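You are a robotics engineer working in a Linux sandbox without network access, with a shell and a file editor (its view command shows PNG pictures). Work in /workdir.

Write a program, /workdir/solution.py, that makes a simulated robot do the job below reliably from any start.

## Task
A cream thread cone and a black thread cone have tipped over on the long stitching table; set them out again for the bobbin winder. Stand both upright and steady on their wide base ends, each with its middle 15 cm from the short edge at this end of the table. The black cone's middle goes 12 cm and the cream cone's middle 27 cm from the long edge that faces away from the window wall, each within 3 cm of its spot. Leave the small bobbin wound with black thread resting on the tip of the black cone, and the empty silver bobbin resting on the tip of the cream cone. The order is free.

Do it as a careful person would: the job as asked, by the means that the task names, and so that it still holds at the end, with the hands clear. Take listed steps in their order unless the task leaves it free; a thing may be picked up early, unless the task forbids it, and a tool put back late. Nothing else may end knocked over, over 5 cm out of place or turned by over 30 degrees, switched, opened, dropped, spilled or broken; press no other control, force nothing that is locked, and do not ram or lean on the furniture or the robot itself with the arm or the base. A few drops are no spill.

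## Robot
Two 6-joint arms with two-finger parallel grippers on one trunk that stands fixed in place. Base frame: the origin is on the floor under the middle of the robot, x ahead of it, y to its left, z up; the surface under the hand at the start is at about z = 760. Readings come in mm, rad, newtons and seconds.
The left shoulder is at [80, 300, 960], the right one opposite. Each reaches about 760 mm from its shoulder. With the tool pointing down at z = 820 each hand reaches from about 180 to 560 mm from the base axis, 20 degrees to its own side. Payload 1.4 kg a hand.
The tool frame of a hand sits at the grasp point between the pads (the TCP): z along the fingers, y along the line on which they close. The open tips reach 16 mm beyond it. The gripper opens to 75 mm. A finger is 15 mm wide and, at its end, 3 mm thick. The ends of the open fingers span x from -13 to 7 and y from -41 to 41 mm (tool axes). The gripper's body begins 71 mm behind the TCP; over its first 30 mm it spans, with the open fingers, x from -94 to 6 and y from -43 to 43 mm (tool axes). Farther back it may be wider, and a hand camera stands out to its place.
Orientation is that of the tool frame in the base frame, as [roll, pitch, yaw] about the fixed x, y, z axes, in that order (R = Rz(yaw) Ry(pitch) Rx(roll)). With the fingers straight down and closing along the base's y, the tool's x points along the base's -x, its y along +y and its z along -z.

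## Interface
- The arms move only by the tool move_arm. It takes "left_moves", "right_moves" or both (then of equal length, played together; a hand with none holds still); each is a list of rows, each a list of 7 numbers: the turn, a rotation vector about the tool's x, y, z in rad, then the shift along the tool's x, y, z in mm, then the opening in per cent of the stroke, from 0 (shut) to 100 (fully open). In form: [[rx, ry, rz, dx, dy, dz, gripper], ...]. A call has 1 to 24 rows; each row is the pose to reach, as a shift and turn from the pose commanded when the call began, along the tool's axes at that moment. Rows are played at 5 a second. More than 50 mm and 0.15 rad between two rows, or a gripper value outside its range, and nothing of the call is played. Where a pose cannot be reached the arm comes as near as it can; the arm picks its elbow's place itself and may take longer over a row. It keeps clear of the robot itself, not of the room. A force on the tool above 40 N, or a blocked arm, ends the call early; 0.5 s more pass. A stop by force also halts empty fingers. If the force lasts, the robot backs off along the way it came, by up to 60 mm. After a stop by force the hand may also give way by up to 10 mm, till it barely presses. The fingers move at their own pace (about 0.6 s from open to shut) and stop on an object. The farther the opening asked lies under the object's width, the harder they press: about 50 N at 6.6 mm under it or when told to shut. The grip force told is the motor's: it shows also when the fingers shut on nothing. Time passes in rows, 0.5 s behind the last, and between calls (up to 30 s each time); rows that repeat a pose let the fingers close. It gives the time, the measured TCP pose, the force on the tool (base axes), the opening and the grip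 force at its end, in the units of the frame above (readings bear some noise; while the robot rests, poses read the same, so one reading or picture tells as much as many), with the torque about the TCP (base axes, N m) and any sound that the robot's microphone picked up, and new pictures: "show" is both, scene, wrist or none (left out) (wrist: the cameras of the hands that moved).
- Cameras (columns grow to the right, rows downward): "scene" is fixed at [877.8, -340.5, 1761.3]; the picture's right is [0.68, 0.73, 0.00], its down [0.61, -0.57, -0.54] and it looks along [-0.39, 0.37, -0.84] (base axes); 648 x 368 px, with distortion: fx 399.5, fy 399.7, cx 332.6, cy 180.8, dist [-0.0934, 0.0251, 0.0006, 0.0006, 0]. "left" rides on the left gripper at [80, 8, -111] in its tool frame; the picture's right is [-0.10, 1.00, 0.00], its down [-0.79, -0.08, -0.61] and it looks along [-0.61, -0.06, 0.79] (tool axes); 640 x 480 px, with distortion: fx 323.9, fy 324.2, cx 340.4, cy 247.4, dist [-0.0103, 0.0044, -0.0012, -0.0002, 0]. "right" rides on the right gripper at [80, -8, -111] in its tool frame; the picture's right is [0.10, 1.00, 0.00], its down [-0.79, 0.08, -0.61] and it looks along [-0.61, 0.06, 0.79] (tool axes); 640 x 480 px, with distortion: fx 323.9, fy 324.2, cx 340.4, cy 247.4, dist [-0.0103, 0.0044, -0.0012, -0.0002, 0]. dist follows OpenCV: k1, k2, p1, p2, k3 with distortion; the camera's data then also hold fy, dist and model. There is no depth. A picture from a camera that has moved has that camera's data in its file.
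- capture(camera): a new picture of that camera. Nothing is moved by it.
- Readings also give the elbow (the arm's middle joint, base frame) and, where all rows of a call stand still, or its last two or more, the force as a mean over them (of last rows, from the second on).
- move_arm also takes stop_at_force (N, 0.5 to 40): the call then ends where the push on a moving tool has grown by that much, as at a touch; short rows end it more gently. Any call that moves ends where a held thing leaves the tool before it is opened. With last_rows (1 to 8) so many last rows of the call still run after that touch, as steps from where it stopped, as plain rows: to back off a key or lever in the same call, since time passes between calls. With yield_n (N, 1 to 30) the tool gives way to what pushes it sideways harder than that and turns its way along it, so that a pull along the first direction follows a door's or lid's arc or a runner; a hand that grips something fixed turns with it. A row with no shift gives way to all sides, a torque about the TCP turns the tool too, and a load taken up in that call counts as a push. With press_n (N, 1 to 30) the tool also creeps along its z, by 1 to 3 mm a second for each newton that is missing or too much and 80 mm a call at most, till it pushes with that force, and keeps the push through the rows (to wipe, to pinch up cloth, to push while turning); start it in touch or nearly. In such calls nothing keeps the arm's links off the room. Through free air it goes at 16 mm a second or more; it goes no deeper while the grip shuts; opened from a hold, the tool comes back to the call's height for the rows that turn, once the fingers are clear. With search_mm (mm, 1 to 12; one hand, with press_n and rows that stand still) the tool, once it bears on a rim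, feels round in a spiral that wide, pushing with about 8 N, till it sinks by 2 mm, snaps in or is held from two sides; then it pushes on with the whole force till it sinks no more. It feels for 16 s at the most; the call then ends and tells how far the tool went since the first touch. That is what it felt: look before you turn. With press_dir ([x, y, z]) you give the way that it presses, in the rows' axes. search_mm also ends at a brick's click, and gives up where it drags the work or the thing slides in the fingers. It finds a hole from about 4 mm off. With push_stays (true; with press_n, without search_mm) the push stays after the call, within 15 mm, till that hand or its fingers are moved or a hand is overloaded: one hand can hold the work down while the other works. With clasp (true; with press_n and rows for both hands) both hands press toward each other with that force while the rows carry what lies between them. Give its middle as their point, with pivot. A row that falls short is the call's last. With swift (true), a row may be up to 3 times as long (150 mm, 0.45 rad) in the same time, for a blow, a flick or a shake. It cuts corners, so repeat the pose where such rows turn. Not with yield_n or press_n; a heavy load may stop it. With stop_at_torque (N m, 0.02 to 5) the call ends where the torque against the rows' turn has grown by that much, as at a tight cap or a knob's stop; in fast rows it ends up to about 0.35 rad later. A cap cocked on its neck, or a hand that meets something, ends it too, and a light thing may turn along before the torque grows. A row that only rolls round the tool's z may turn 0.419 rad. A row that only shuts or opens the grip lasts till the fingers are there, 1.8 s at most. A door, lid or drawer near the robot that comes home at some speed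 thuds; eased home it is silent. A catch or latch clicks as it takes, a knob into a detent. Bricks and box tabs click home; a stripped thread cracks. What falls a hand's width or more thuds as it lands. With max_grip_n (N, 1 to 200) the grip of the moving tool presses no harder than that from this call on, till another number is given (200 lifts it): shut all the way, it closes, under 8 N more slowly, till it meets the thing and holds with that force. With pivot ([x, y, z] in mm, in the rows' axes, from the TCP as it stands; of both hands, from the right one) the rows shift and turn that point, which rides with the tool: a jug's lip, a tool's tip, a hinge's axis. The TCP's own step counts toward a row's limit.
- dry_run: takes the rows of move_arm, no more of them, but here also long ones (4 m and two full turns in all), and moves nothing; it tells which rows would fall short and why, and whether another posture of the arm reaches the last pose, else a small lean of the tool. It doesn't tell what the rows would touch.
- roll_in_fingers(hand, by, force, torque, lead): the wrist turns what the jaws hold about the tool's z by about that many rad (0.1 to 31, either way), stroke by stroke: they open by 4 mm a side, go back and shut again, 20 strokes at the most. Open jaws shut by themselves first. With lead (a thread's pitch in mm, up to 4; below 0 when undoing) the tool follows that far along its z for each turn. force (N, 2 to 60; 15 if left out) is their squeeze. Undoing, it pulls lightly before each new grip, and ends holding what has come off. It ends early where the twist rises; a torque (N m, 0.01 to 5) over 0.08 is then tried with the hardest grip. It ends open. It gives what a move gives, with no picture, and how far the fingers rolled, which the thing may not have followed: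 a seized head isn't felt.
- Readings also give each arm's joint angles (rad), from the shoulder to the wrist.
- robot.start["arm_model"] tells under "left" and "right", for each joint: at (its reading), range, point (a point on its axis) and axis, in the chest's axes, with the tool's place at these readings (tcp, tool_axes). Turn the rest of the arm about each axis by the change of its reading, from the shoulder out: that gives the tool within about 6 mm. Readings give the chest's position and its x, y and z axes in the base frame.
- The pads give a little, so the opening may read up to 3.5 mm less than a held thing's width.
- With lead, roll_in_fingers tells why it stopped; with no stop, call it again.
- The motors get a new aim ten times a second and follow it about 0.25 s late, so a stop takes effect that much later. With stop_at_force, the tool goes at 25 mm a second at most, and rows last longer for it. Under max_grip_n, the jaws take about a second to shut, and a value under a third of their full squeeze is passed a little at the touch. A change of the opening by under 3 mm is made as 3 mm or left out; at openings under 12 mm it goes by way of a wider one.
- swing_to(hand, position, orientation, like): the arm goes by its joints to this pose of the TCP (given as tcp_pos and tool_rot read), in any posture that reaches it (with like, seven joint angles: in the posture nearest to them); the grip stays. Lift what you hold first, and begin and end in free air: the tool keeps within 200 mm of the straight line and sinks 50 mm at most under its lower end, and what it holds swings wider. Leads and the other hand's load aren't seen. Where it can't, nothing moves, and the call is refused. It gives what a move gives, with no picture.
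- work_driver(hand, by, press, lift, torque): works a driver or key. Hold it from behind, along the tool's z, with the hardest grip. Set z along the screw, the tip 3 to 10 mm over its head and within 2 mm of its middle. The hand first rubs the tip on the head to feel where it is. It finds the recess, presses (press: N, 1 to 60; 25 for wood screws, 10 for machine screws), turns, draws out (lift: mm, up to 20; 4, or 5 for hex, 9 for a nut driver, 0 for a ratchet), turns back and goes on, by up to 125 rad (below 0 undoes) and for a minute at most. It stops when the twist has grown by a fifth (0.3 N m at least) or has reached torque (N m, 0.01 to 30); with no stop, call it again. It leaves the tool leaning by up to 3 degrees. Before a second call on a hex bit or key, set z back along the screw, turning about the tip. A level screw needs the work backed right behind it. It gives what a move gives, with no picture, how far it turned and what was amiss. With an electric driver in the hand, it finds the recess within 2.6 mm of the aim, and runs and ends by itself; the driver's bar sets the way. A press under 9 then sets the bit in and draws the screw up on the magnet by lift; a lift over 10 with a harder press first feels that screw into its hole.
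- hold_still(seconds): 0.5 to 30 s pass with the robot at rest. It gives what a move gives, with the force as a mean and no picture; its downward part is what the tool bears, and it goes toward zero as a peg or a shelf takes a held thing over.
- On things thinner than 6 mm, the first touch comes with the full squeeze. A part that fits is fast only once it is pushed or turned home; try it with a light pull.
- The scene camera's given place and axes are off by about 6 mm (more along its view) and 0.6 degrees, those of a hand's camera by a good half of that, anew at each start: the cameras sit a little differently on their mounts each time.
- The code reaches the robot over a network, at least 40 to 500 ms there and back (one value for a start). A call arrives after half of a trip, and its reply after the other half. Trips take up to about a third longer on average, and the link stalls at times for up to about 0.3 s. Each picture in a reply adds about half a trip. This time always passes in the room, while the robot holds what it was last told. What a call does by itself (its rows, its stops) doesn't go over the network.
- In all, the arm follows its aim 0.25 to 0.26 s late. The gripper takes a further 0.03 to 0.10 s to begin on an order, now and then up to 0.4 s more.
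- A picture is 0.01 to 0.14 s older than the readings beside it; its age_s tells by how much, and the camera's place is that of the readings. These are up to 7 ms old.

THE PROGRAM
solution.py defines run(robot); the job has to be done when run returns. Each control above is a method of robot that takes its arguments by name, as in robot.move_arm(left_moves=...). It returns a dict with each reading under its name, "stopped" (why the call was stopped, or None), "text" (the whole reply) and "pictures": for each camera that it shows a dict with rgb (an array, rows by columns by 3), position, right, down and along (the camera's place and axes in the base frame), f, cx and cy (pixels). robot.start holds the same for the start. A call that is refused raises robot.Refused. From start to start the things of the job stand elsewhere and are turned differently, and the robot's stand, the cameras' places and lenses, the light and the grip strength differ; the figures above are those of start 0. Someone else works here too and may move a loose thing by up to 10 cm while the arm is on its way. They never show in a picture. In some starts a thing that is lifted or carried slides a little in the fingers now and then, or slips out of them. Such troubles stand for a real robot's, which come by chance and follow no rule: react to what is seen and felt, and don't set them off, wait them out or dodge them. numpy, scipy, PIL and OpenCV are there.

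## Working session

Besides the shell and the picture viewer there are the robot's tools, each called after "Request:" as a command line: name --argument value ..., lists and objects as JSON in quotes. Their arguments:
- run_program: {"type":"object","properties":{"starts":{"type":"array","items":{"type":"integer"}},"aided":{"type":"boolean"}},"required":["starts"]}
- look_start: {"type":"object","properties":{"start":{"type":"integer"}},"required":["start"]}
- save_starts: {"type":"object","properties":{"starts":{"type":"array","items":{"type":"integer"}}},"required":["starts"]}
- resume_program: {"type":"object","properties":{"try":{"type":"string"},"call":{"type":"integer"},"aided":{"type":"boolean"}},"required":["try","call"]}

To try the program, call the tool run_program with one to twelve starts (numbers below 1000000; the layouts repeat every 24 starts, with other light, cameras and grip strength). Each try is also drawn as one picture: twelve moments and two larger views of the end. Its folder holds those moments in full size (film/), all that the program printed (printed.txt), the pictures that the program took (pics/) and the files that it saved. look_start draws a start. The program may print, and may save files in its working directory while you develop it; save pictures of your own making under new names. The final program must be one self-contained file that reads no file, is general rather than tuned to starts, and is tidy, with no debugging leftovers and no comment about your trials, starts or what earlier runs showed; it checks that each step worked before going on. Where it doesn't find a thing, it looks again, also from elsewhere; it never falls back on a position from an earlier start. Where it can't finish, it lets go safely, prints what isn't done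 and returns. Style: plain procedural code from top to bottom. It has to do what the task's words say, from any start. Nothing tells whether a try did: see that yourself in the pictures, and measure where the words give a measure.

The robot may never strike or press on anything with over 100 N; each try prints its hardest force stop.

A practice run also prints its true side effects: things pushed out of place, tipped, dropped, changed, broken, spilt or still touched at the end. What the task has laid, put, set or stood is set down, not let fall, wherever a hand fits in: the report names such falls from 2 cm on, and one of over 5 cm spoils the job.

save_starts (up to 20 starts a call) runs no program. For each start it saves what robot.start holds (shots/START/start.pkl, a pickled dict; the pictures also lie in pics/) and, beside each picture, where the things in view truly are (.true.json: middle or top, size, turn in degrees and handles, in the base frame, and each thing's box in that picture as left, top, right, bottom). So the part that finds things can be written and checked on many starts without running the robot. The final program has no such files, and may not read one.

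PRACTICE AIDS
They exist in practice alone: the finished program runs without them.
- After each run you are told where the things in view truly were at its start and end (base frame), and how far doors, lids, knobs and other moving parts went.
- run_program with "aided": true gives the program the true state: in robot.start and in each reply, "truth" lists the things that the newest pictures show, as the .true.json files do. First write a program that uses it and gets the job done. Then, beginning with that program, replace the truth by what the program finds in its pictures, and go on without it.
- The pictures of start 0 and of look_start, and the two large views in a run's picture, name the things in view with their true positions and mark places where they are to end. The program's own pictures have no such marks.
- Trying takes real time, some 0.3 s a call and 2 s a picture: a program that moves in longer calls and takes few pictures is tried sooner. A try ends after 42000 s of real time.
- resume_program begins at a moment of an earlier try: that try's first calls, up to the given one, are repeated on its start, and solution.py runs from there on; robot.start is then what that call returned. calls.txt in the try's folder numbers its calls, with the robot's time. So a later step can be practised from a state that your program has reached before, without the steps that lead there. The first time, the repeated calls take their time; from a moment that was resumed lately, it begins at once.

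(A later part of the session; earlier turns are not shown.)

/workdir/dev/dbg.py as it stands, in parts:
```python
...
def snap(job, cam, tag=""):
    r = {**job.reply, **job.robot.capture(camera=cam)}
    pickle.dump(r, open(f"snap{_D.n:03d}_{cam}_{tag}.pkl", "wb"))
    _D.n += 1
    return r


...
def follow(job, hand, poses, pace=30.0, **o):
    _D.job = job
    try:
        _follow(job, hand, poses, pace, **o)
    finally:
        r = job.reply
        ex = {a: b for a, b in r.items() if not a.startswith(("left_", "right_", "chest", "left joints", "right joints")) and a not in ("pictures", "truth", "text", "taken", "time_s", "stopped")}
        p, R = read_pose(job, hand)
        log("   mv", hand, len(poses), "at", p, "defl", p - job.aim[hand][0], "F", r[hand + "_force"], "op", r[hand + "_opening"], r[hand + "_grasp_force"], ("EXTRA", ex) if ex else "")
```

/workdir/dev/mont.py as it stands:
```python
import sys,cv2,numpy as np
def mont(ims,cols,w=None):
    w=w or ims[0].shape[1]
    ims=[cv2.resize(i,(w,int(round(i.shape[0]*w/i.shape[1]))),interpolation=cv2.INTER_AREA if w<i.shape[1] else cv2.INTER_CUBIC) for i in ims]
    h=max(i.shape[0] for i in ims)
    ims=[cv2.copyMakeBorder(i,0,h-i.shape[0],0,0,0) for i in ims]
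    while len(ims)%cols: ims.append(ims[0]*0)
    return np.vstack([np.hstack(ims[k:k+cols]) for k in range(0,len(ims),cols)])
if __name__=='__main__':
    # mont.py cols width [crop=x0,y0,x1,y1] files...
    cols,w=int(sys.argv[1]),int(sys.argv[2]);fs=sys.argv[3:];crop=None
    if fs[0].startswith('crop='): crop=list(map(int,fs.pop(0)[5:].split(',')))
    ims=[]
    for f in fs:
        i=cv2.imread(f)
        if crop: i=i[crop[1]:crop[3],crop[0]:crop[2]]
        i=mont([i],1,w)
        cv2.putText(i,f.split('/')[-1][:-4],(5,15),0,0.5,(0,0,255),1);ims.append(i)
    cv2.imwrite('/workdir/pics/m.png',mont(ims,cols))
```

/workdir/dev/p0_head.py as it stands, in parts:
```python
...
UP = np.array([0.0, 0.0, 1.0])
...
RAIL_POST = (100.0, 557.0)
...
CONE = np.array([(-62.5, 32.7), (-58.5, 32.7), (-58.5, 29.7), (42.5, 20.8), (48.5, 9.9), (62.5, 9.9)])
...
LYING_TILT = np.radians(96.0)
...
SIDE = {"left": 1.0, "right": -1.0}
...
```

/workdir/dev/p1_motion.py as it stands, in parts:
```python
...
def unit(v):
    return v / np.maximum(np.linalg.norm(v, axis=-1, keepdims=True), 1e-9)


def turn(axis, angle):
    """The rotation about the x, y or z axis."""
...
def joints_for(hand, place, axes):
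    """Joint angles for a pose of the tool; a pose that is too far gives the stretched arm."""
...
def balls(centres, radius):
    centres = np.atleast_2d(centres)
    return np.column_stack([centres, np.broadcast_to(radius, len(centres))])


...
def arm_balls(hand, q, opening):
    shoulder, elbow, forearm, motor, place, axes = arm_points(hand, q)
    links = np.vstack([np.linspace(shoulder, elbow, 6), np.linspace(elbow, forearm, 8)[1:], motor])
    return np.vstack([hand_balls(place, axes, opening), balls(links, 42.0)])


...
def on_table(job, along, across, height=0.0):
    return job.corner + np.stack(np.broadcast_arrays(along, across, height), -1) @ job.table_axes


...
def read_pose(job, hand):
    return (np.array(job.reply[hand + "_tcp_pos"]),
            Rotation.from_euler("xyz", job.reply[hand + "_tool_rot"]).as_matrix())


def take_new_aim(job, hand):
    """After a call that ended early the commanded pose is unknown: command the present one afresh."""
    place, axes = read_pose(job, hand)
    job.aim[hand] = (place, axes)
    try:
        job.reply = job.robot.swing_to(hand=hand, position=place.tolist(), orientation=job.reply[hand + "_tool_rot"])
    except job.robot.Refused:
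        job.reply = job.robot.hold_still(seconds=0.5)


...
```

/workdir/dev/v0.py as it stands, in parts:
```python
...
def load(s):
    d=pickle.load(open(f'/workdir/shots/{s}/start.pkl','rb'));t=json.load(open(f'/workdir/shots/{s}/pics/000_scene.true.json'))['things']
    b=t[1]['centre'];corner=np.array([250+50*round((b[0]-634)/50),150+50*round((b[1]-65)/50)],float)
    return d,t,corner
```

Request:
run_program --starts '[11,13,27,35,37,51]' --aided true

```text
start 11: the program crashed; ended at 102 s after 80 calls; force stops 0; side effects: none; picture: runs/008_start11/film.png
truly, at the start (base frame, mm): thread cone middle [633.0, -100.0, 787.0], turned -90.0 degrees; thread cone middle [634.0, 15.0, 787.0], turned -90.0 degrees; empty bobbin middle [478.0, -255.0, 766.0], turned 98.0 degrees; bobbin middle [273.0, 70.0, 765.0], turned -109.0 degrees; thread cone middle [742.0, -340.0, 822.0], turned 29.0 degrees; thread cone middle [822.0, -340.0, 822.0], turned 12.0 degrees
truly, at the end (base frame, mm): thread cone middle [397.0, -167.0, 822.0], turned -168.0 degrees; third stitching row table top top [2450.0, -200.0, 760.0], turned -180.0 degrees; thread cone middle [383.0, -32.0, 822.0], turned -23.0 degrees; empty bobbin middle [507.0, -197.0, 766.0], turned 99.0 degrees; bobbin middle [273.0, 70.0, 765.0], turned -109.0 degrees
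Traceback (most recent call last):
  File "solution.py", line 460, in run
    touch_down(job, h, p, R); snap(job, h, "ttouch")
    ~~~~~~~~~~^^^^^^^^^^^^^^
  File "solution.py", line 325, in touch_down
    glide(job, hand, place - depth * UP, axes, pace=6.0)
    ~~~~~^^^^^^^^^^^^^^^^^^^^^^^^^^^^^^^^^^^^^^^^^^^^^^^
  File "solution.py", line 245, in glide
    raise Setback(f"the {hand} arm does not reach")
<run_path>.Setback: the right arm does not reach

start 13: the program ran to its end; ended at 168 s after 132 calls; force stops 0; side effects: none; picture: runs/008_start13/film.png
truly, at the start (base frame, mm): thread cone middle [633.0, -50.0, 787.0], turned -90.0 degrees; thread cone middle [634.0, 65.0, 787.0], turned -90.0 degrees; empty bobbin middle [562.0, -249.0, 766.0], turned -88.0 degrees; bobbin middle [319.0, 82.0, 765.0], turned 86.0 degrees
truly, at the end (base frame, mm): thread cone middle [399.0, -123.0, 822.0], turned -135.0 degrees; third stitching row table top top [2450.0, -150.0, 760.0], turned -180.0 degrees; thread cone middle [399.0, 41.0, 822.0], turned -18.0 degrees; empty bobbin middle [398.0, -123.0, 891.0], turned -66.0 degrees; bobbin middle [400.0, 42.0, 890.0], turned -165.0 degrees

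start 27: the program ran to its end; ended at 190 s after 137 calls; force stops 0; side effects: none; picture: runs/008_start27/film.png
truly, at the start (base frame, mm): thread cone middle [633.0, -50.0, 787.0], turned -90.0 degrees; thread cone middle [634.0, 65.0, 787.0], turned -90.0 degrees; empty bobbin middle [519.0, -267.0, 766.0], turned -122.0 degrees; bobbin middle [280.0, 125.0, 765.0], turned -97.0 degrees; thread cone middle [744.0, -290.0, 822.0], turned 29.0 degrees; thread cone middle [824.0, -290.0, 822.0], turned 12.0 degrees
truly, at the end (base frame, mm): thread cone middle [393.0, -119.0, 822.0], turned -131.0 degrees; third stitching row table top top [2450.0, -150.0, 760.0], turned -180.0 degrees; thread cone middle [400.0, 41.0, 822.0], turned -19.0 degrees; empty bobbin middle [391.0, -119.0, 891.0], turned -101.0 degrees; bobbin middle [401.0, 42.0, 890.0], turned -93.0 degrees

start 35: the program crashed; ended at 160 s after 115 calls; force stops 0; side effects: none; picture: runs/008_start35/film.png
truly, at the start (base frame, mm): thread cone middle [633.0, -100.0, 787.0], turned -90.0 degrees; thread cone middle [634.0, 15.0, 787.0], turned -90.0 degrees; empty bobbin middle [478.0, -255.0, 766.0], turned 98.0 degrees; bobbin middle [273.0, 70.0, 765.0], turned -109.0 degrees; thread cone middle [742.0, -340.0, 822.0], turned 29.0 degrees; thread cone middle [822.0, -340.0, 822.0], turned 12.0 degrees
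truly, at the end (base frame, mm): thread cone middle [397.0, -168.0, 822.0], turned -165.0 degrees; third stitching row table top top [2450.0, -200.0, 760.0], turned -180.0 degrees; thread cone middle [384.0, -30.0, 822.0], turned -24.0 degrees; empty bobbin middle [396.0, -168.0, 891.0], turned 115.0 degrees; bobbin middle [273.0, 67.0, 765.0], turned -108.0 degrees
Traceback (most recent call last):
  File "solution.py", line 457, in run
    glide(job, h, p + 10 * UP, R, within=1.5); snap(job, h, "tlow")
    ~~~~~^^^^^^^^^^^^^^^^^^^^^^^^^^^^^^^^^^^^
  File "solution.py", line 245, in glide
    raise Setback(f"the {hand} arm does not reach")
<run_path>.Setback: the left arm does not reach

start 37: the program crashed; ended at 101 s after 74 calls; force stops 0; side effects: none; picture: runs/008_start37/film.png
truly, at the start (base frame, mm): thread cone middle [633.0, -50.0, 787.0], turned -90.0 degrees; thread cone middle [634.0, 65.0, 787.0], turned -90.0 degrees; empty bobbin middle [562.0, -249.0, 766.0], turned -88.0 degrees; bobbin middle [319.0, 82.0, 765.0], turned 86.0 degrees; thread cone middle [785.0, -290.0, 822.0], turned 29.0 degrees
truly, at the end (base frame, mm): thread cone middle [402.0, -125.0, 822.0], turned -137.0 degrees; third stitching row table top top [2450.0, -150.0, 760.0], turned -180.0 degrees; thread cone middle [403.0, 41.0, 822.0], turned -15.0 degrees; empty bobbin middle [614.0, -248.0, 766.0], turned -97.0 degrees; bobbin middle [319.0, 82.0, 765.0], turned 86.0 degrees; thread cone middle [785.0, -290.0, 822.0], turned 29.0 degrees
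Traceback (most recent call last):
  File "solution.py", line 457, in run
    glide(job, h, p + 10 * UP, R, within=1.5); snap(job, h, "tlow")
    ~~~~~^^^^^^^^^^^^^^^^^^^^^^^^^^^^^^^^^^^^
  File "solution.py", line 245, in glide
    raise Setback(f"the {hand} arm does not reach")
<run_path>.Setback: the right arm does not reach

start 51: the program crashed; ended at 82 s after 68 calls; force stops 0; side effects: none; picture: runs/008_start51/film.png
truly, at the start (base frame, mm): thread cone middle [633.0, -50.0, 787.0], turned -90.0 degrees; thread cone middle [634.0, 65.0, 787.0], turned -90.0 degrees; empty bobbin middle [519.0, -267.0, 766.0], turned -122.0 degrees; bobbin middle [280.0, 125.0, 765.0], turned -97.0 degrees; thread cone middle [744.0, -290.0, 822.0], turned 29.0 degrees; thread cone middle [824.0, -290.0, 822.0], turned 12.0 degrees
truly, at the end (base frame, mm): thread cone middle [395.0, -115.0, 822.0], turned -129.0 degrees; thread cone middle [396.0, 36.0, 822.0], turned -21.0 degrees; empty bobbin middle [521.0, -266.0, 766.0], turned -98.0 degrees; bobbin middle [280.0, 125.0, 765.0], turned -97.0 degrees; thread cone middle [744.0, -290.0, 822.0], turned 29.0 degrees
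Traceback (most recent call last):
  File "solution.py", line 444, in run
    rise(job, h, 30); snap(job, h, "bheld")
    ~~~~^^^^^^^^^^^^
  File "solution.py", line 336, in rise
    glide(job, hand, place + height * UP, axes)
    ~~~~~^^^^^^^^^^^^^^^^^^^^^^^^^^^^^^^^^^^^^^
  File "solution.py", line 247, in glide
    follow(job, hand, [against_friction(hand, q, goal)], pace)
    ~~~~~~^^^^^^^^^^^^^^^^^^^^^^^^^^^^^^^^^^^^^^^^^^^^^^^^^^^^
  File "solution.py", line 370, in follow
    _follow(job, hand, poses, pace, **o)
    ~~~~~~~^^^^^^^^^^^^^^^^^^^^^^^^^^^^^
  File "solution.py", line 233, in follow
    raise Setback(f"the {hand} arm stopped: {reason}")
<run_path>.Setback: the right arm stopped: stopped in row 4 (right hand): the held thing left the tool; the commanded pose is now the measured one
```

```bash
cd /workdir; L(){ sed 's/  */ /g' | cut -c1-130; }; echo 11; grep -E "TRUE|expec" runs/008_start11/log.txt | tail -13 | head -10| L; echo 35; grep -A8 "TRUE bobbin" runs/008_start35/log.txt | head -12 | tail -8| L; echo 37;  grep -E "TRUE emp" runs/008_start37/log.txt | head -2| L; echo 51; tail -6 runs/008_start51/log.txt | L; grep -h EXTRA runs/008*/log.txt | cut -c1-250 | head -5
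cat > dev/show.py <<'EOF'
import sys,pickle,glob,cv2
sys.path.insert(0,'/workdir/dev');from mont import mont
cols,w=int(sys.argv[1]),int(sys.argv[2]);fs=sys.argv[3:];crop=None
if fs[0].startswith('crop='): crop=list(map(int,fs.pop(0)[5:].split(',')))
ims=[]
for f in fs:
    r=pickle.load(open(f,'rb'));i=list(r['pictures'].values())[0]['rgb'][...,::-1].copy()
    if crop: i=i[crop[1]:crop[3],crop[0]:crop[2]]
    i=mont([i],1,w);cv2.putText(i,f.split('start')[-1][:-4].replace('snap',''),(5,15),0,0.45,(0,0,255),1);ims.append(i)
cv2.imwrite('/workdir/pics/m.png',mont(ims,cols))
EOF
python3 dev/show.py 6 270 crop=190,0,490,330 runs/008_start13/*right_{held,bhover,btouch,bheld,tlow,tdone}.pkl runs/008_start13/*thover.pkl runs/008_start27/*thover.pkl runs/008_start35/*left_{bhover,btouch,bshut}.pkl runs/008_start{11,37}/*bhover.pkl runs/008_start37/*blow.pkl
```

```text
11
[60] TRUE thread cone [383.0, -32.0, 823.0] -23.0 1
[64] TRUE thread cone [383.0, -32.0, 822.0] -23.0 0
[68] TRUE empty bobbin [478.0, -255.0, 766.0] 98.0 0
[82] TRUE empty bobbin [507.0, -197.0, 766.0] 99.0 0
[84] expected [ 476.2 -256. 795.3]
[84] TRUE empty bobbin [507.0, -197.0, 766.0] 99.0 0
[87] expected [ 396.6 -167.9 924. ]
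[87] TRUE empty bobbin [507.0, -197.0, 766.0] 99.0 0
[92] expected [ 395.5 -168.2 924.3]
[92] TRUE empty bobbin [507.0, -197.0, 766.0] 99.0 0
35
[132] mv left 1 at [270.8 73.8 791.6] defl [ 1. -2.9 3.3] F [0.0, 0.6, 2.0] op 48.0 0.0 
[133] mv left 1 at [269.9 73.7 791.7] defl [-2. 3.2 -3.2] F [-0.9, 1.7, -0.8] op 48.0 0.1 
[134] mv left 1 at [270.8 72.1 792.3] defl [-2.4 3.4 -3.5] F [-1.0, 1.5, -1.3] op 48.0 0.1 
[136] mv left 1 at [272.9 72.7 780.4] defl [ 5.3 -2.6 17. ] F [-3.8, 2.7, 14.1] op 48.0 0.0 
[138] mv left 1 at [274.3 72.5 781. ] defl [ 1.4 -0.2 0.6] F [-0.1, -1.3, 2.0] op 48.0 0.1 
--
[142] TRUE bobbin [273.0, 67.0, 765.0] -108.0 0
[144] mv left 1 at [275.1 71.7 810.8] defl [-2.4 2.2 -5.3] F [1.4, 0.6, -3.3] op 0.0 0.0 
37
[70] TRUE empty bobbin [562.0, -249.0, 766.0] -88.0 0
[85] TRUE empty bobbin [614.0, -248.0, 766.0] -97.0 0
51
[72] mv right 1 at [ 515.5 -267.2 792.6] defl [-2.5 -0.2 -5.3] F [7.8, 1.4, -1.8] op 47.9 0.1 
[74] mv right 1 at [ 515.9 -266.1 774.2] defl [ 3.8 1.4 11.9] F [0.0, -0.3, 5.8] op 47.9 0.0 
[75] mv right 1 at [ 516. -265.9 774.6] defl [0.1 0.2 0.4] F [-7.4, -0.6, 0.1] op 47.9 0.0 
[78] mv right 2 at [ 516.2 -265.7 774.9] defl [0.3 0.4 0.7] F [-3.9, -0.5, -0.2] op 24.8 16.4 
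[78] TRUE empty bobbin [519.0, -265.0, 766.0] -123.0 0
[82] mv right 1 at [ 517.5 -265.4 803.8] defl [ 0. -0.1 0.1] F [2.2, -0.8, 0.3] op 0.0 12.7 
```

View /workdir/pics/m.png

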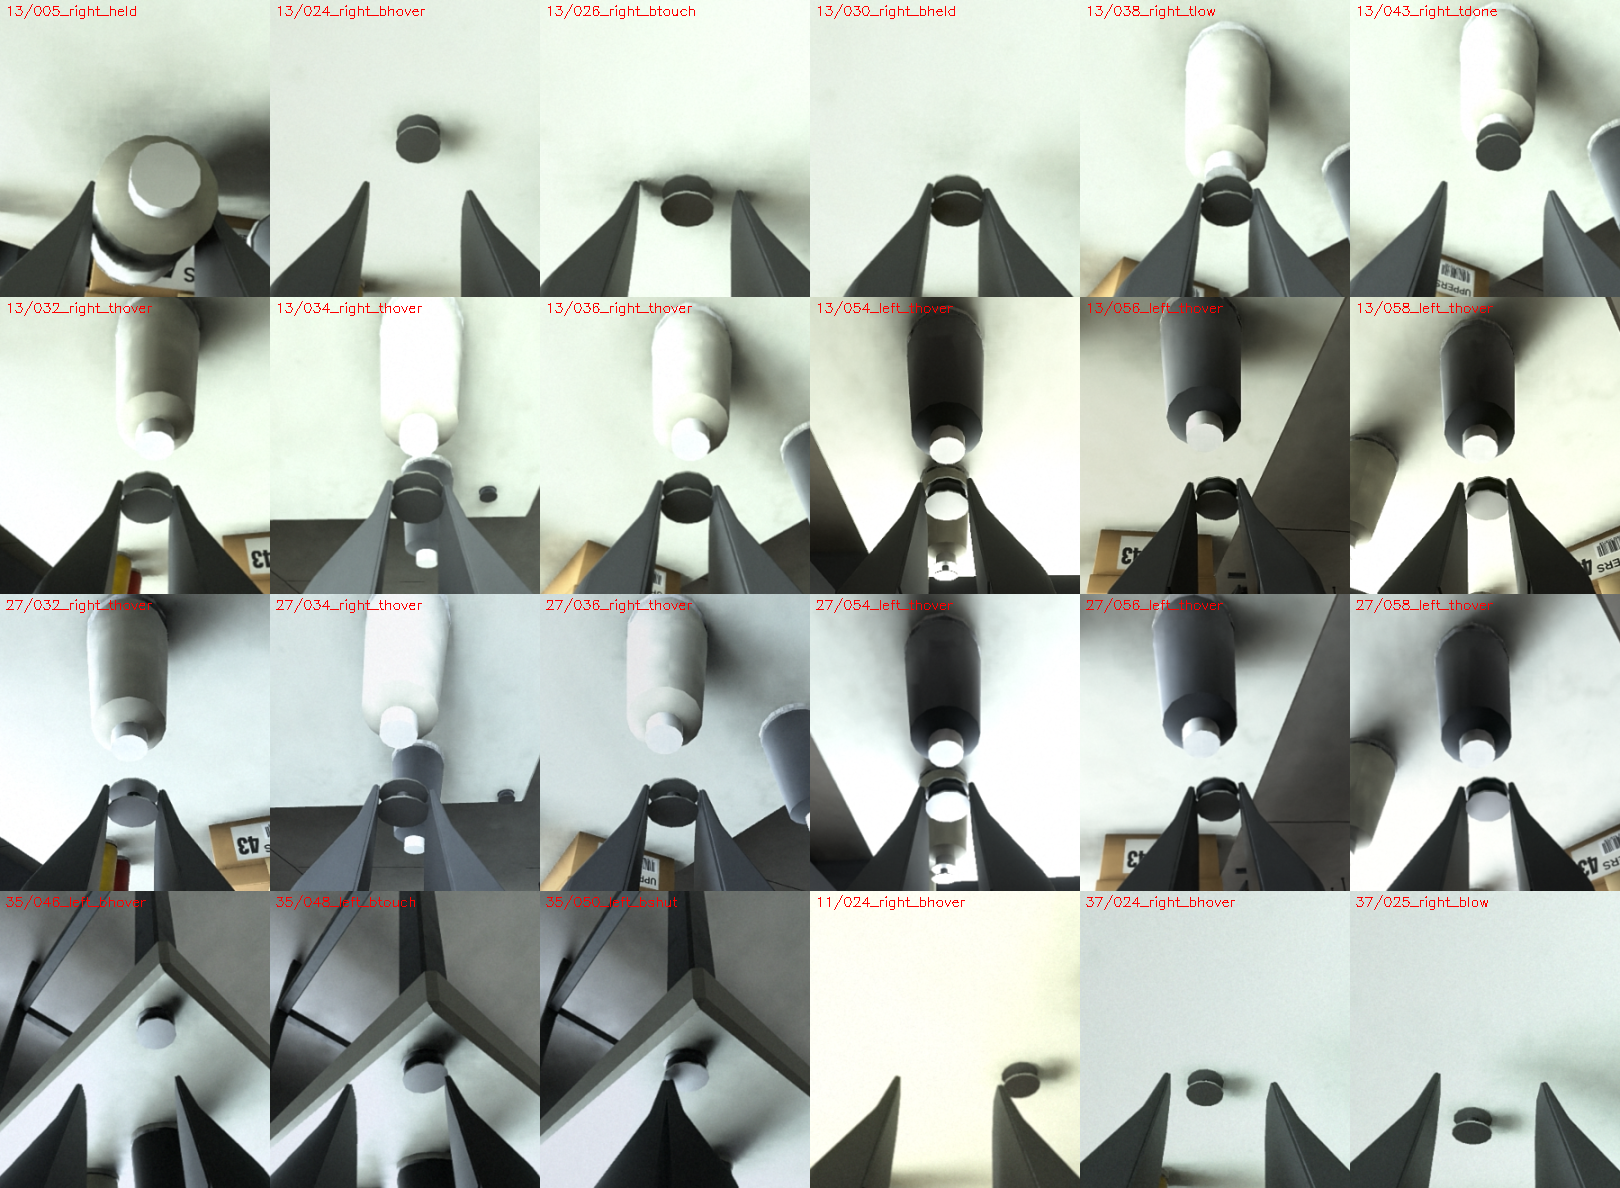

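```bash
cd /workdir
cat > dev/p2_vision.py <<'EOF'

# ---------------------------------------------------------------- pictures

FINGER_CORNERS = np.array([(7, 0, 16), (7, 3, 16), (-9, 0, 16), (-17, 0, 0), (7, 0, -71), (7, 30, -52), (7, 30, -71),
                           (-94, 0, -66), (-94, 30, -66)])
BODY_CORNERS = np.array([(x, y, z) for x in (7, -94) for y in (-48, 48) for z in (-62, -101)])
FINGER_TIP = np.array([6.0, 1.2, 16.0])
EDGE_BINS = 12


def project(view, points):
    """Pixel columns and rows of points; those behind the camera land far outside the picture."""
    seen = (points - view.position) @ view.axes.T
    depth = np.maximum(seen[..., 2], 1e-3)
    x, y = np.clip(seen[..., 0] / depth, -3, 3), np.clip(seen[..., 1] / depth, -3, 3)
    k1, k2, p1, p2, k3 = view.dist
    r2 = np.minimum(x * x + y * y, 2.0)
    radial = 1 + r2 * (k1 + r2 * (k2 + r2 * k3))
    bent = np.stack([x * radial + 2 * p1 * x * y + p2 * (r2 + 2 * x * x),
                     y * radial + 2 * p2 * x * y + p1 * (r2 + 2 * y * y)], -1)
    return view.middle + view.focal * bent


def pixels_per_mm(view, points):
    return view.focal[0] / np.maximum((points - view.position) @ view.axes[2], 1.0)


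def in_picture(view, pixels, border=2):
    return np.all((pixels >= border) & (pixels < np.array(view.rgb.shape[1::-1]) - 1 - border), axis=-1)


def sample(image, pixels):
    """Values of an image between its pixels."""
    if image.ndim == 3:
        return np.stack([sample(image[..., k], pixels) for k in range(image.shape[2])], -1)
    return ndimage.map_coordinates(image, [pixels[..., 1], pixels[..., 0]], output=float, order=1, mode="nearest")


def cover(view, bodies):
    """Mark the parts of a picture that these balls hide."""
    for ball in bodies:
        sight = ball[:3] - view.position
        if sight @ view.axes[2] > ball[3]:
            across = unit(np.cross(sight, view.axes[1]))
            angles = np.linspace(0, 2 * np.pi, 16, endpoint=False)[:, None]
            rim = ball[:3] + ball[3] * (np.cos(angles) * across + np.sin(angles) * np.cross(unit(sight), across))
            cv2.fillConvexPoly(view.hidden, np.round(project(view, rim)).astype(np.int32), 1)


def sharp_edges(rgb):
    """The gradient at sharp edges, in units of the picture's grain; soft shadows are left out."""
    def gradient(sigma):
        smooth = cv2.GaussianBlur(rgb.astype(np.float32), (0, 0), sigma)
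        return np.stack([cv2.Scharr(smooth, -1, 1, 0), cv2.Scharr(smooth, -1, 0, 1)], -1) / 32.0

    def brightness_and_tint(g):
        return np.stack([g.mean(2), (g[:, :, 1] - g[:, :, 2]) / 2, (g[:, :, 1] - g[:, :, 0]) / 2], 2)

    fine, coarse = brightness_and_tint(gradient(0.8)), brightness_and_tint(gradient(2.6))
    size = np.linalg.norm(fine, axis=-1) + 1e-6
    sharp = np.clip(size - np.sum(fine * coarse, -1) / size, 0, size)
    bright = rgb.mean(2) > 0.6 * np.percentile(rgb, 90)
    grain = 0.6 + 1.5 * np.median(size[bright], axis=0)
    edges = fine * (sharp / size / grain)[..., None]
    best = np.argmax(sharp / grain, axis=2)[..., None, None]
    return np.take_along_axis(edges, best, 2)[:, :, 0]


def make_view(picture):
    rgb = np.asarray(picture["rgb"])
    return SimpleNamespace(
        rgb=rgb, edges=sharp_edges(rgb), hidden=np.zeros(rgb.shape[:2], np.uint8), hand=None,
        position=np.array(picture["position"], float), dist=picture.get("dist", np.zeros(5)),
        axes=np.array([picture["right"], picture["down"], picture["along"]], float),
        focal=np.array([picture["f"], picture.get("fy", picture["f"])]),
        middle=np.array([picture["cx"], picture["cy"]]))


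def look(job, camera):
    """A new picture, in which what the robot and the rail hide is marked."""
    view = make_view(job.robot.capture(camera=camera)["pictures"][camera])
    for hand in SIDE:
        place, axes = read_pose(job, hand)
        opening = job.reply[hand + "_opening"]
        if hand == camera:
            view.hand, view.position = place, view.position + axes @ job.mount[hand]
            finger = FINGER_CORNERS + [0, opening / 2, 0]
            for corners in (finger, finger * [1, -1, 1], BODY_CORNERS):
                pixels = np.round(project(view, place + corners @ axes.T)).astype(np.int32)
                cv2.fillConvexPoly(view.hidden, cv2.convexHull(pixels), 1)
        else:
            cover(view, arm_balls(hand, joints_for(hand, place, axes), opening))
    cover(view, job.rail - [0, 0, 0, 8])
    view.hidden = cv2.dilate(view.hidden, np.ones((5, 5), np.uint8))
    return view


# ---------------------------------------------------------------- fitting round things to the edges in a picture

def outline(view, thing):
    """Points on the visible rims and sides of a round thing, and the direction of the edge at each."""
    heights, radii = thing.shape.T
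    spacing = radii.max() / 6.5
    sight = view.position - thing.centre
    towards = unit(sight - (sight @ thing.axis) * thing.axis)
    frame = np.array([towards, np.cross(thing.axis, towards), thing.axis])
    eye = frame @ sight
    face_out, face_up = np.r_[0, np.diff(heights), 0], np.r_[-1, -np.diff(radii), 1]
    points, tangents = [], []
    for k, (height, radius) in enumerate(thing.shape):
        angles = np.linspace(0, 2 * np.pi, int(2 * np.pi * np.sqrt(radius * radii.max()) / spacing), endpoint=False)
        facing = [face_out[j] * (eye[0] * np.cos(angles) - radius) + face_up[j] * (eye[2] - height) > 0
                  for j in (k, k + 1)]
        convex = face_out[k] * face_up[k + 1] > face_up[k] * face_out[k + 1]
        angles = angles[facing[0] | facing[1] if convex else facing[0] & facing[1]]
        points.append(np.column_stack([radius * np.cos(angles), radius * np.sin(angles), 0 * angles + height]))
        tangents.append(np.column_stack([-np.sin(angles), np.cos(angles), 0 * angles]))
        if face_out[k + 1] > 2 * spacing:
            graze = (radius - face_up[k + 1] * (eye[2] - height) / face_out[k + 1]) / max(eye[0], 1e-6)
            for side in (-1, 1) if abs(graze) < 1 else ():
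                ends = np.column_stack([np.outer(radii[k:k + 2], [graze, side * np.sqrt(1 - graze ** 2)]),
                                        heights[k:k + 2]])
                line = np.linspace(*ends, int(1.5 * face_out[k + 1] / spacing) + 2)[1:-1]
                points.append(line)
                tangents.append(np.tile(unit(ends[1] - ends[0]), (len(line), 1)))
    points, tangents = np.vstack(points), np.vstack(tangents)
    cuts = np.linspace(heights[0], heights[-1], 20)[1:-1]
    cut_heights, cut_radii = np.r_[heights, cuts], np.r_[radii, np.interp(cuts, heights, radii)]
    rays = eye - points
    share = (cut_heights - points[:, 2:]) / (rays[:, 2:] + 1e-9)
    off_axis = np.hypot(points[:, :1] + share * rays[:, :1], points[:, 1:2] + share * rays[:, 1:2])
    free = ~np.any((share > 1e-6) & (share < 1) & (off_axis < cut_radii - 0.15), axis=1)
    return thing.centre + points[free] @ frame, tangents[free] @ frame


def outline_in_picture(view, thing):
    points, tangents = outline(view, thing)
    pixels = project(view, points)
    along = unit(project(view, points + 0.2 * tangents) - pixels)
    return points, pixels, along[:, ::-1] * [1, -1]


def edge_match(edges, normals):
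    """From 0 to 1: how clearly there is an edge across these normals."""
    size = np.linalg.norm(edges, axis=-1) + 1e-6
    return size ** 2 / (1 + size ** 2) * (np.sum(edges * normals, -1) / size) ** 8


def refine(view, guess, loose):
    """Shift and tilt a thing till its outline lies on the picture's edges, and score the match.

    loose tells how far it may be from the guess: shifts along and turns about x, y and z.
    """
    change, thing = np.zeros(6), guess
    first_reach = np.clip(0.13 * guess.shape[:, 1].max() * pixels_per_mm(view, guess.centre), 2.0, 8.0)
    for reach in np.geomspace(first_reach, 1.3, 7):
        points, pixels, normals = outline_in_picture(view, thing)
        shown = in_picture(view, pixels) & (sample(view.hidden, pixels) == 0)
        if shown.sum() < 12:
            return SimpleNamespace(shape=guess.shape, centre=guess.centre, axis=guess.axis, score=0.0)
        points, pixels, normals = points[shown], pixels[shown], normals[shown]
        offsets = np.arange(-np.ceil(2 * reach), np.ceil(2 * reach) + 1)
        edges = sample(view.edges, pixels[:, None] + offsets[:, None] * normals[:, None])
        across = np.abs(np.sum(edges * normals[:, None], -1))
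        before, peak, after = across[:, :-2], across[:, 1:-1], across[:, 2:]
        places = offsets[1:-1] + 0.5 * (after - before) / np.maximum(2 * peak - before - after, 1e-6)
        merit = edge_match(edges, normals[:, None])[:, 1:-1] * (peak >= before) * (peak > after)
        merit *= np.exp(-0.5 * (places / reach) ** 2)
        best = np.arange(len(points)), merit.argmax(1)
        miss, weight = np.where(merit[best] > 0, places[best], 0.0), merit[best]
        moves = [np.broadcast_to(e, points.shape) for e in np.eye(3)]
        moves += [np.cross(e, points - thing.centre) for e in np.eye(3)]
        slopes = np.column_stack([np.sum((project(view, points + 1e-3 * m) - pixels) * normals, 1) for m in moves])
        slopes *= 1e3
        stiffness = 3.0 / np.square(loose)
        change += np.linalg.solve(slopes.T @ (weight[:, None] * slopes) + np.diag(stiffness),
                                  slopes.T @ (weight * miss) - stiffness * change)
        thing = SimpleNamespace(shape=guess.shape, centre=guess.centre + change[:3],
                                axis=Rotation.from_rotvec(change[3:]).apply(guess.axis),
                                score=weight.sum() / max(shown.sum(), 0.75 * len(shown)))
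    return thing


def edge_maps(view, reach):
    """For each direction, how near each pixel is to such an edge; the picture gets a blank frame."""
    angles = np.arange(EDGE_BINS) * np.pi / EDGE_BINS
    disc = cv2.getStructuringElement(cv2.MORPH_ELLIPSE, (2 * reach + 1, 2 * reach + 1))
    maps = [edge_match(view.edges, np.float32([np.cos(a), np.sin(a)])) * (view.hidden == 0) for a in angles]
    maps = np.array([cv2.GaussianBlur(cv2.dilate(m, disc), (0, 0), 0.6 * reach) for m in maps])
    return np.pad(maps - 0.8 * maps.mean(0), ((0, 0), (1, 1), (1, 1)))


def search(view, shape, centres, axes, step, count=6):
    """The best fits of a shape among all these centres (step mm apart) and axes, the best first."""
    centres = centres[in_picture(view, project(view, centres), -30)
                      & ((centres - view.position) @ view.axes[2] > 70.0)]
    if len(centres) == 0:
        return []
    cell = max(40.0, 0.17 * np.linalg.norm(centres - view.position, axis=1).min())
    _, cell_of = np.unique(np.floor(centres / cell), axis=0, return_inverse=True)
    maps, scores, best_axes = {}, np.full(len(centres), -1.0), np.zeros((len(centres), 3))
    for index in range(cell_of.max() + 1):
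        members = np.flatnonzero(cell_of.ravel() == index)
        middle = centres[members].mean(0)
        reach = int(np.clip(round(0.55 * step * pixels_per_mm(view, middle)), 1, 5))
        if reach not in maps:
            maps[reach] = edge_maps(view, reach)
        shifts = project(view, centres[members]) - project(view, middle)
        for axis in axes:
            _, pixels, normals = outline_in_picture(view, SimpleNamespace(shape=shape, centre=middle, axis=axis))
            bins = np.round(np.arctan2(normals[:, 1], normals[:, 0]) * EDGE_BINS / np.pi).astype(int) % EDGE_BINS
            columns = np.clip(pixels[:, 0] + shifts[:, :1] + 1.5, 0, view.rgb.shape[1] + 1).astype(int)
            rows = np.clip(pixels[:, 1] + shifts[:, 1:] + 1.5, 0, view.rgb.shape[0] + 1).astype(int)
            score = maps[reach][bins, rows, columns].mean(1)
            better = score > scores[members]
            scores[members[better]], best_axes[members[better]] = score[better], axis
    found = []
    while len(found) < count and scores.max() > 0.05:
        best = scores.argmax()
        guess = SimpleNamespace(shape=shape, centre=centres[best], axis=best_axes[best])
        found.append(refine(view, guess, looseness(view, guess.centre)))
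        scores[np.linalg.norm(centres - centres[best], axis=1) < 0.6 * shape[:, 1].max()] = -1.0
    return sorted(found, key=lambda thing: -thing.score)


def looseness(view, centre):
    """How far a thing that rests at a known height may seem shifted and turned; a hand's camera is less sure."""
    if view.hand is None:
        return np.array([15.0, 15.0, 1.5, 0.015, 0.015, 0.2])
    return np.array([15.0, 15.0, 4.0 + 0.03 * np.linalg.norm(centre - view.hand), 0.05, 0.05, 0.2])


def grid_round(centre, radius, step):
    line = np.arange(-(radius // step), radius // step + 1) * step
    x, y = (v.ravel() for v in np.meshgrid(line, line))
    return (centre + np.column_stack([x, y, 0 * x]))[np.hypot(x, y) <= radius]


def lying_axis(heading):
    """The axis of a lying cone whose base lies towards the heading, as seen from its tip."""
    return turn("z", heading) @ turn("y", -LYING_TILT) @ UP

EOF
cat > dev/off.py <<'EOF'
import sys,glob,pickle,json,time
sys.path.insert(0,'/workdir/dev')
from mont import mont
import os
for _p in ('p0_head','p1_motion','p2_vision','p3_find','p4_job'):
    if os.path.exists(f'/workdir/dev/{_p}.py'): exec(compile(open(f'/workdir/dev/{_p}.py').read(),_p,'exec'))
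np.set_printoptions(precision=1,suppress=True,linewidth=220)
NS=SimpleNamespace
def true_corner(s):
    t=json.load(open(f'/workdir/shots/{s%24}/pics/000_scene.true.json'))['things']
    b=t[1]['centre'];return np.array([250+50*round((b[0]-634)/50),150+50*round((b[1]-65)/50),760.])
def fake(r,s):
    job=NS(reply=r,robot=NS(capture=lambda camera:r),mount={h:np.zeros(3) for h in SIDE},corner=true_corner(s),table_axes=np.diag([1.,-1,1]),cones={},bobbins=[],clutter=np.zeros((0,4)))
    job.mount=r.get('mount',job.mount)
    job.rail=balls(np.vstack([on_table(job,*RAIL_POST,np.arange(0,450,20.0)),on_table(job,np.arange(100,900,20.0),RAIL_POST[1],450)]),25)
    return job
def snapview(f):
    r=pickle.load(open(f,'rb'));job=fake(r,int(f.split('start')[-1].split('/')[0].split('_')[0]))
    return job,look(job,list(r['pictures'])[0]),r.get('truth')
def startview(s,cam='scene'):
    r=pickle.load(open(f'/workdir/shots/{s}/start.pkl','rb'));job=fake(r,s)
    return job,look(job,cam),json.load(open(f'/workdir/shots/{s}/pics/000_scene.true.json'))['things']
def draw(view,things,k=2,crop=None,text=''):
    im=view.rgb[...,::-1].copy()
    e=view.hidden-cv2.erode(view.hidden,np.ones((3,3),np.uint8));im[e>0]=(255,128,0)
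    im=cv2.resize(im,None,fx=k,fy=k,interpolation=cv2.INTER_CUBIC)
    for t,c in zip(things,[(0,0,255),(0,200,0),(255,0,255),(0,200,255)]*5):
        for p in outline_in_picture(view,t)[1]: cv2.circle(im,tuple(np.round(((p+.5)*k-.5)).astype(int).tolist()),1,c,-1)
    if crop is not None:
        im=cv2.getRectSubPix(im,(int(crop[2]*k),int(crop[3]*k)),(float(crop[0]*k),float(crop[1]*k)))
    cv2.putText(im,text,(4,14),0,0.5,(255,0,0),1)
    return im
def save(ims,cols,w=None): cv2.imwrite('/workdir/pics/m.png',mont(ims,cols,w))
EOF
cat > dev/t1.py <<'EOF'
from off import *
ims=[];out=[]
for f in sorted(glob.glob('/workdir/runs/00[78]_start*/snap*')):
    tag=f.split('_')[-1][:-4]
    if tag not in ('view','hover','stood','thover','tlow','ttouch'): continue
    job,v,T=snapview(f)
    t=min([x for x in T if x['name']=='thread cone'],key=lambda x:np.linalg.norm(x['centre'][:2]-v.hand[:2]-([50,0] if tag in('view','hover') else [0,0])))
    c=np.array(t['centre']);t0=time.time()
    axes=[UP] if t['tilt']<30 else [lying_axis(a) for a in np.radians(np.arange(-20,21,5))]
    r=search(v,CONE,grid_round(c,40,4),axes,4,3)
    b=r[0]
    out.append((f,b))
    if 'start13' in f or 'start35' in f: print(f[-32:],'%.2f'%b.score,b.centre-c,np.degrees(np.arccos(b.axis[2])).round(1),'%.1fs'%(time.time()-t0))
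    if 'start13' in f and tag!='tlow' and len(ims)<12: ims.append(draw(v,[b],2,(*project(v,b.centre+10*b.axis),150,220),f[-20:]))
pickle.dump(out,open('/workdir/dev/conefits.pkl','wb'))
save(ims,6)
EOF
cd dev; python3 t1.py
```

```text
8_start13/snap001_right_view.pkl 0.57 [ 0.1  7.5 -8. ] 96.3 1.0s
_start13/snap003_right_hover.pkl 0.55 [-18.5   9.7   8.3] 92.4 1.0s
_start13/snap010_right_stood.pkl 0.58 [ 2.1  1.4 19.5] 2.9 0.5s
08_start13/snap012_left_view.pkl 0.53 [-2.3 -5.5  6. ] 92.8 0.9s
8_start13/snap014_left_hover.pkl 0.57 [-9.5 -4.2  7.3] 93.5 1.0s
8_start13/snap021_left_stood.pkl 0.67 [-1.  -7.2 14.8] 3.6 0.5s
start13/snap032_right_thover.pkl 0.47 [-7.8 12.9 19.3] 4.2 0.9s
start13/snap034_right_thover.pkl 0.59 [-7.9 -8.2 15.8] 3.4 0.9s
start13/snap036_right_thover.pkl 0.49 [-13.    2.6  20.1] 3.4 0.9s
8_start13/snap038_right_tlow.pkl 0.47 [-13.3   1.7  18.1] 4.0 0.9s
start13/snap040_right_ttouch.pkl 0.50 [-12.5   0.8  17.7] 3.6 0.9s
_start13/snap054_left_thover.pkl 0.55 [ 3.5 -3.9 13. ] 6.1 0.9s
_start13/snap056_left_thover.pkl 0.58 [-4.4 -5.3  9. ] 2.6 0.9s
_start13/snap058_left_thover.pkl 0.63 [-0.2 -3.  10.4] 4.1 0.9s
08_start13/snap060_left_tlow.pkl 0.61 [-1.7 -4.   9.8] 3.8 0.9s
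_start13/snap062_left_ttouch.pkl 0.62 [-1.9 -3.8  8.4] 4.2 0.9s
8_start35/snap001_right_view.pkl 0.51 [-18.   -7.5   3.9] 90.8 1.0s
_start35/snap003_right_hover.pkl 0.51 [-17.6  -1.1  -1.5] 90.9 1.0s
_start35/snap010_right_stood.pkl 0.45 [-5.  -6.9 -0.6] 6.4 0.5s
08_start35/snap012_left_view.pkl 0.43 [-23.4  12.9  -5.7] 93.7 1.0s
8_start35/snap014_left_hover.pkl 0.46 [-5.3  4.1 -2.8] 92.4 1.0s
8_start35/snap021_left_stood.pkl 0.67 [ 6.8  3.1 12.8] 3.9 0.5s
start35/snap032_right_thover.pkl 0.52 [-9.9  1.   8.5] 2.9 1.0s
start35/snap034_right_thover.pkl 0.54 [ -3.2 -11.8  10. ] 3.3 1.0s
start35/snap036_right_thover.pkl 0.51 [-12.3  -6.8  14. ] 2.1 1.0s
8_start35/snap038_right_tlow.pkl 0.50 [-11.4  -8.1  12.2] 2.2 1.0s
start35/snap040_right_ttouch.pkl 0.49 [-11.3  -8.1  11.6] 2.0 1.0s
_start35/snap054_left_thover.pkl 0.62 [ 2.1 22.3  8.9] 2.4 1.0s
_start35/snap056_left_thover.pkl 0.55 [-2.5 16.6  6. ] 5.4 0.9s
_start35/snap058_left_thover.pkl 0.60 [ 0.6 17.8  8.2] 2.1 0.9s
```

View /workdir/pics/m.png

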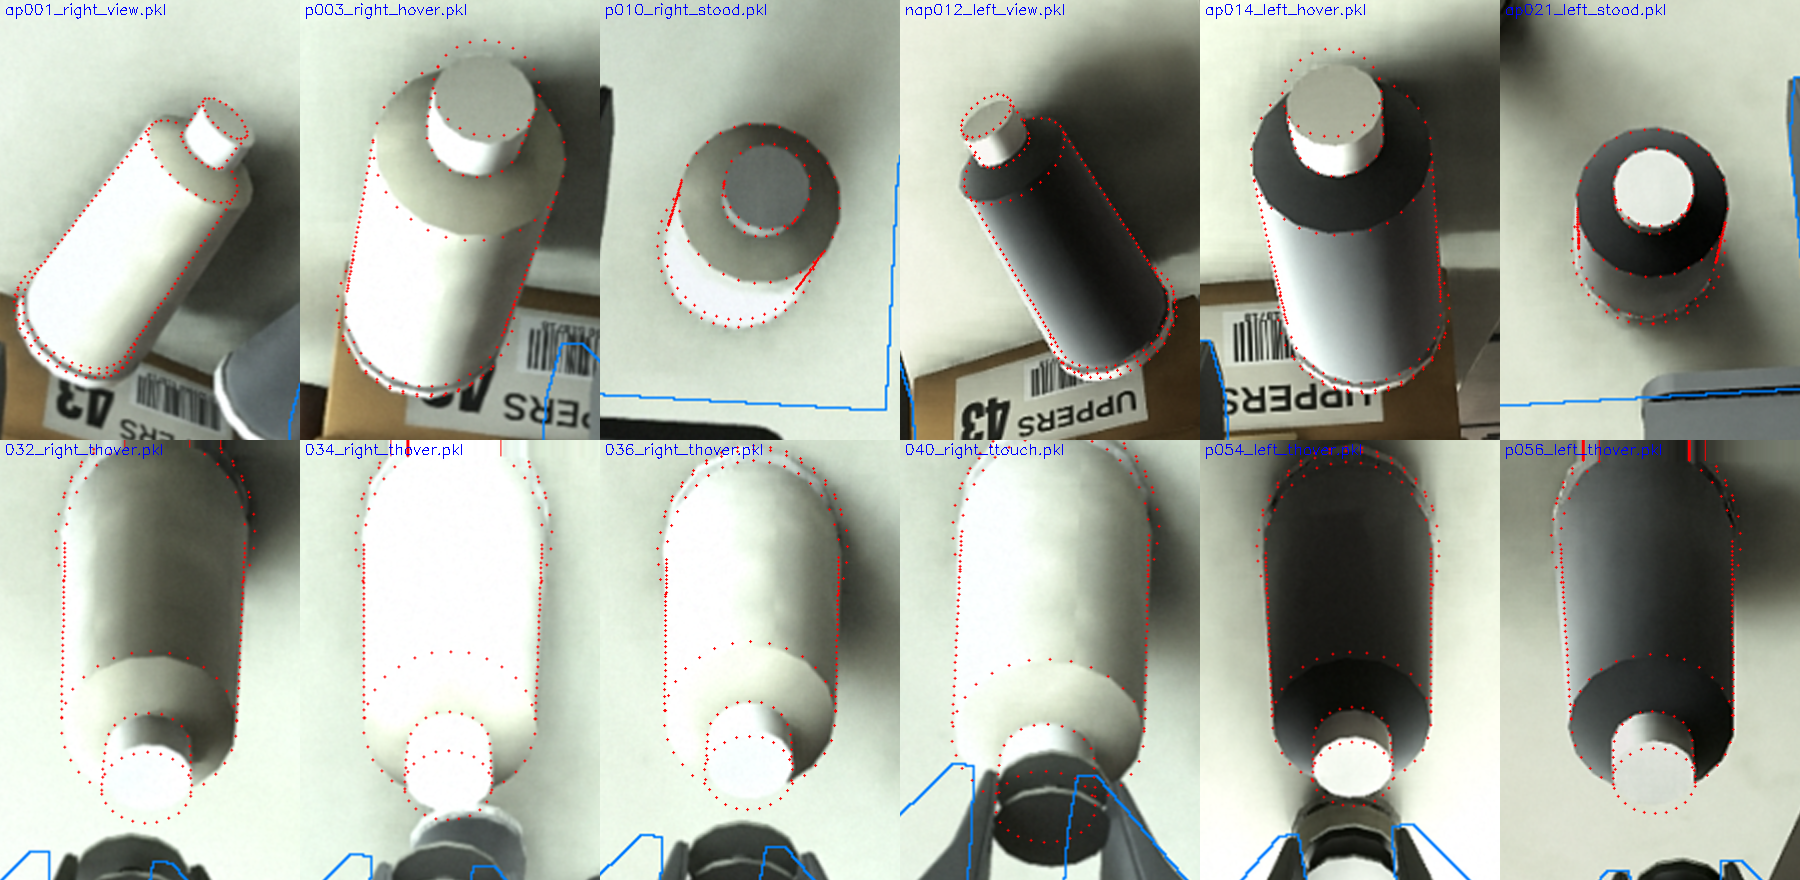

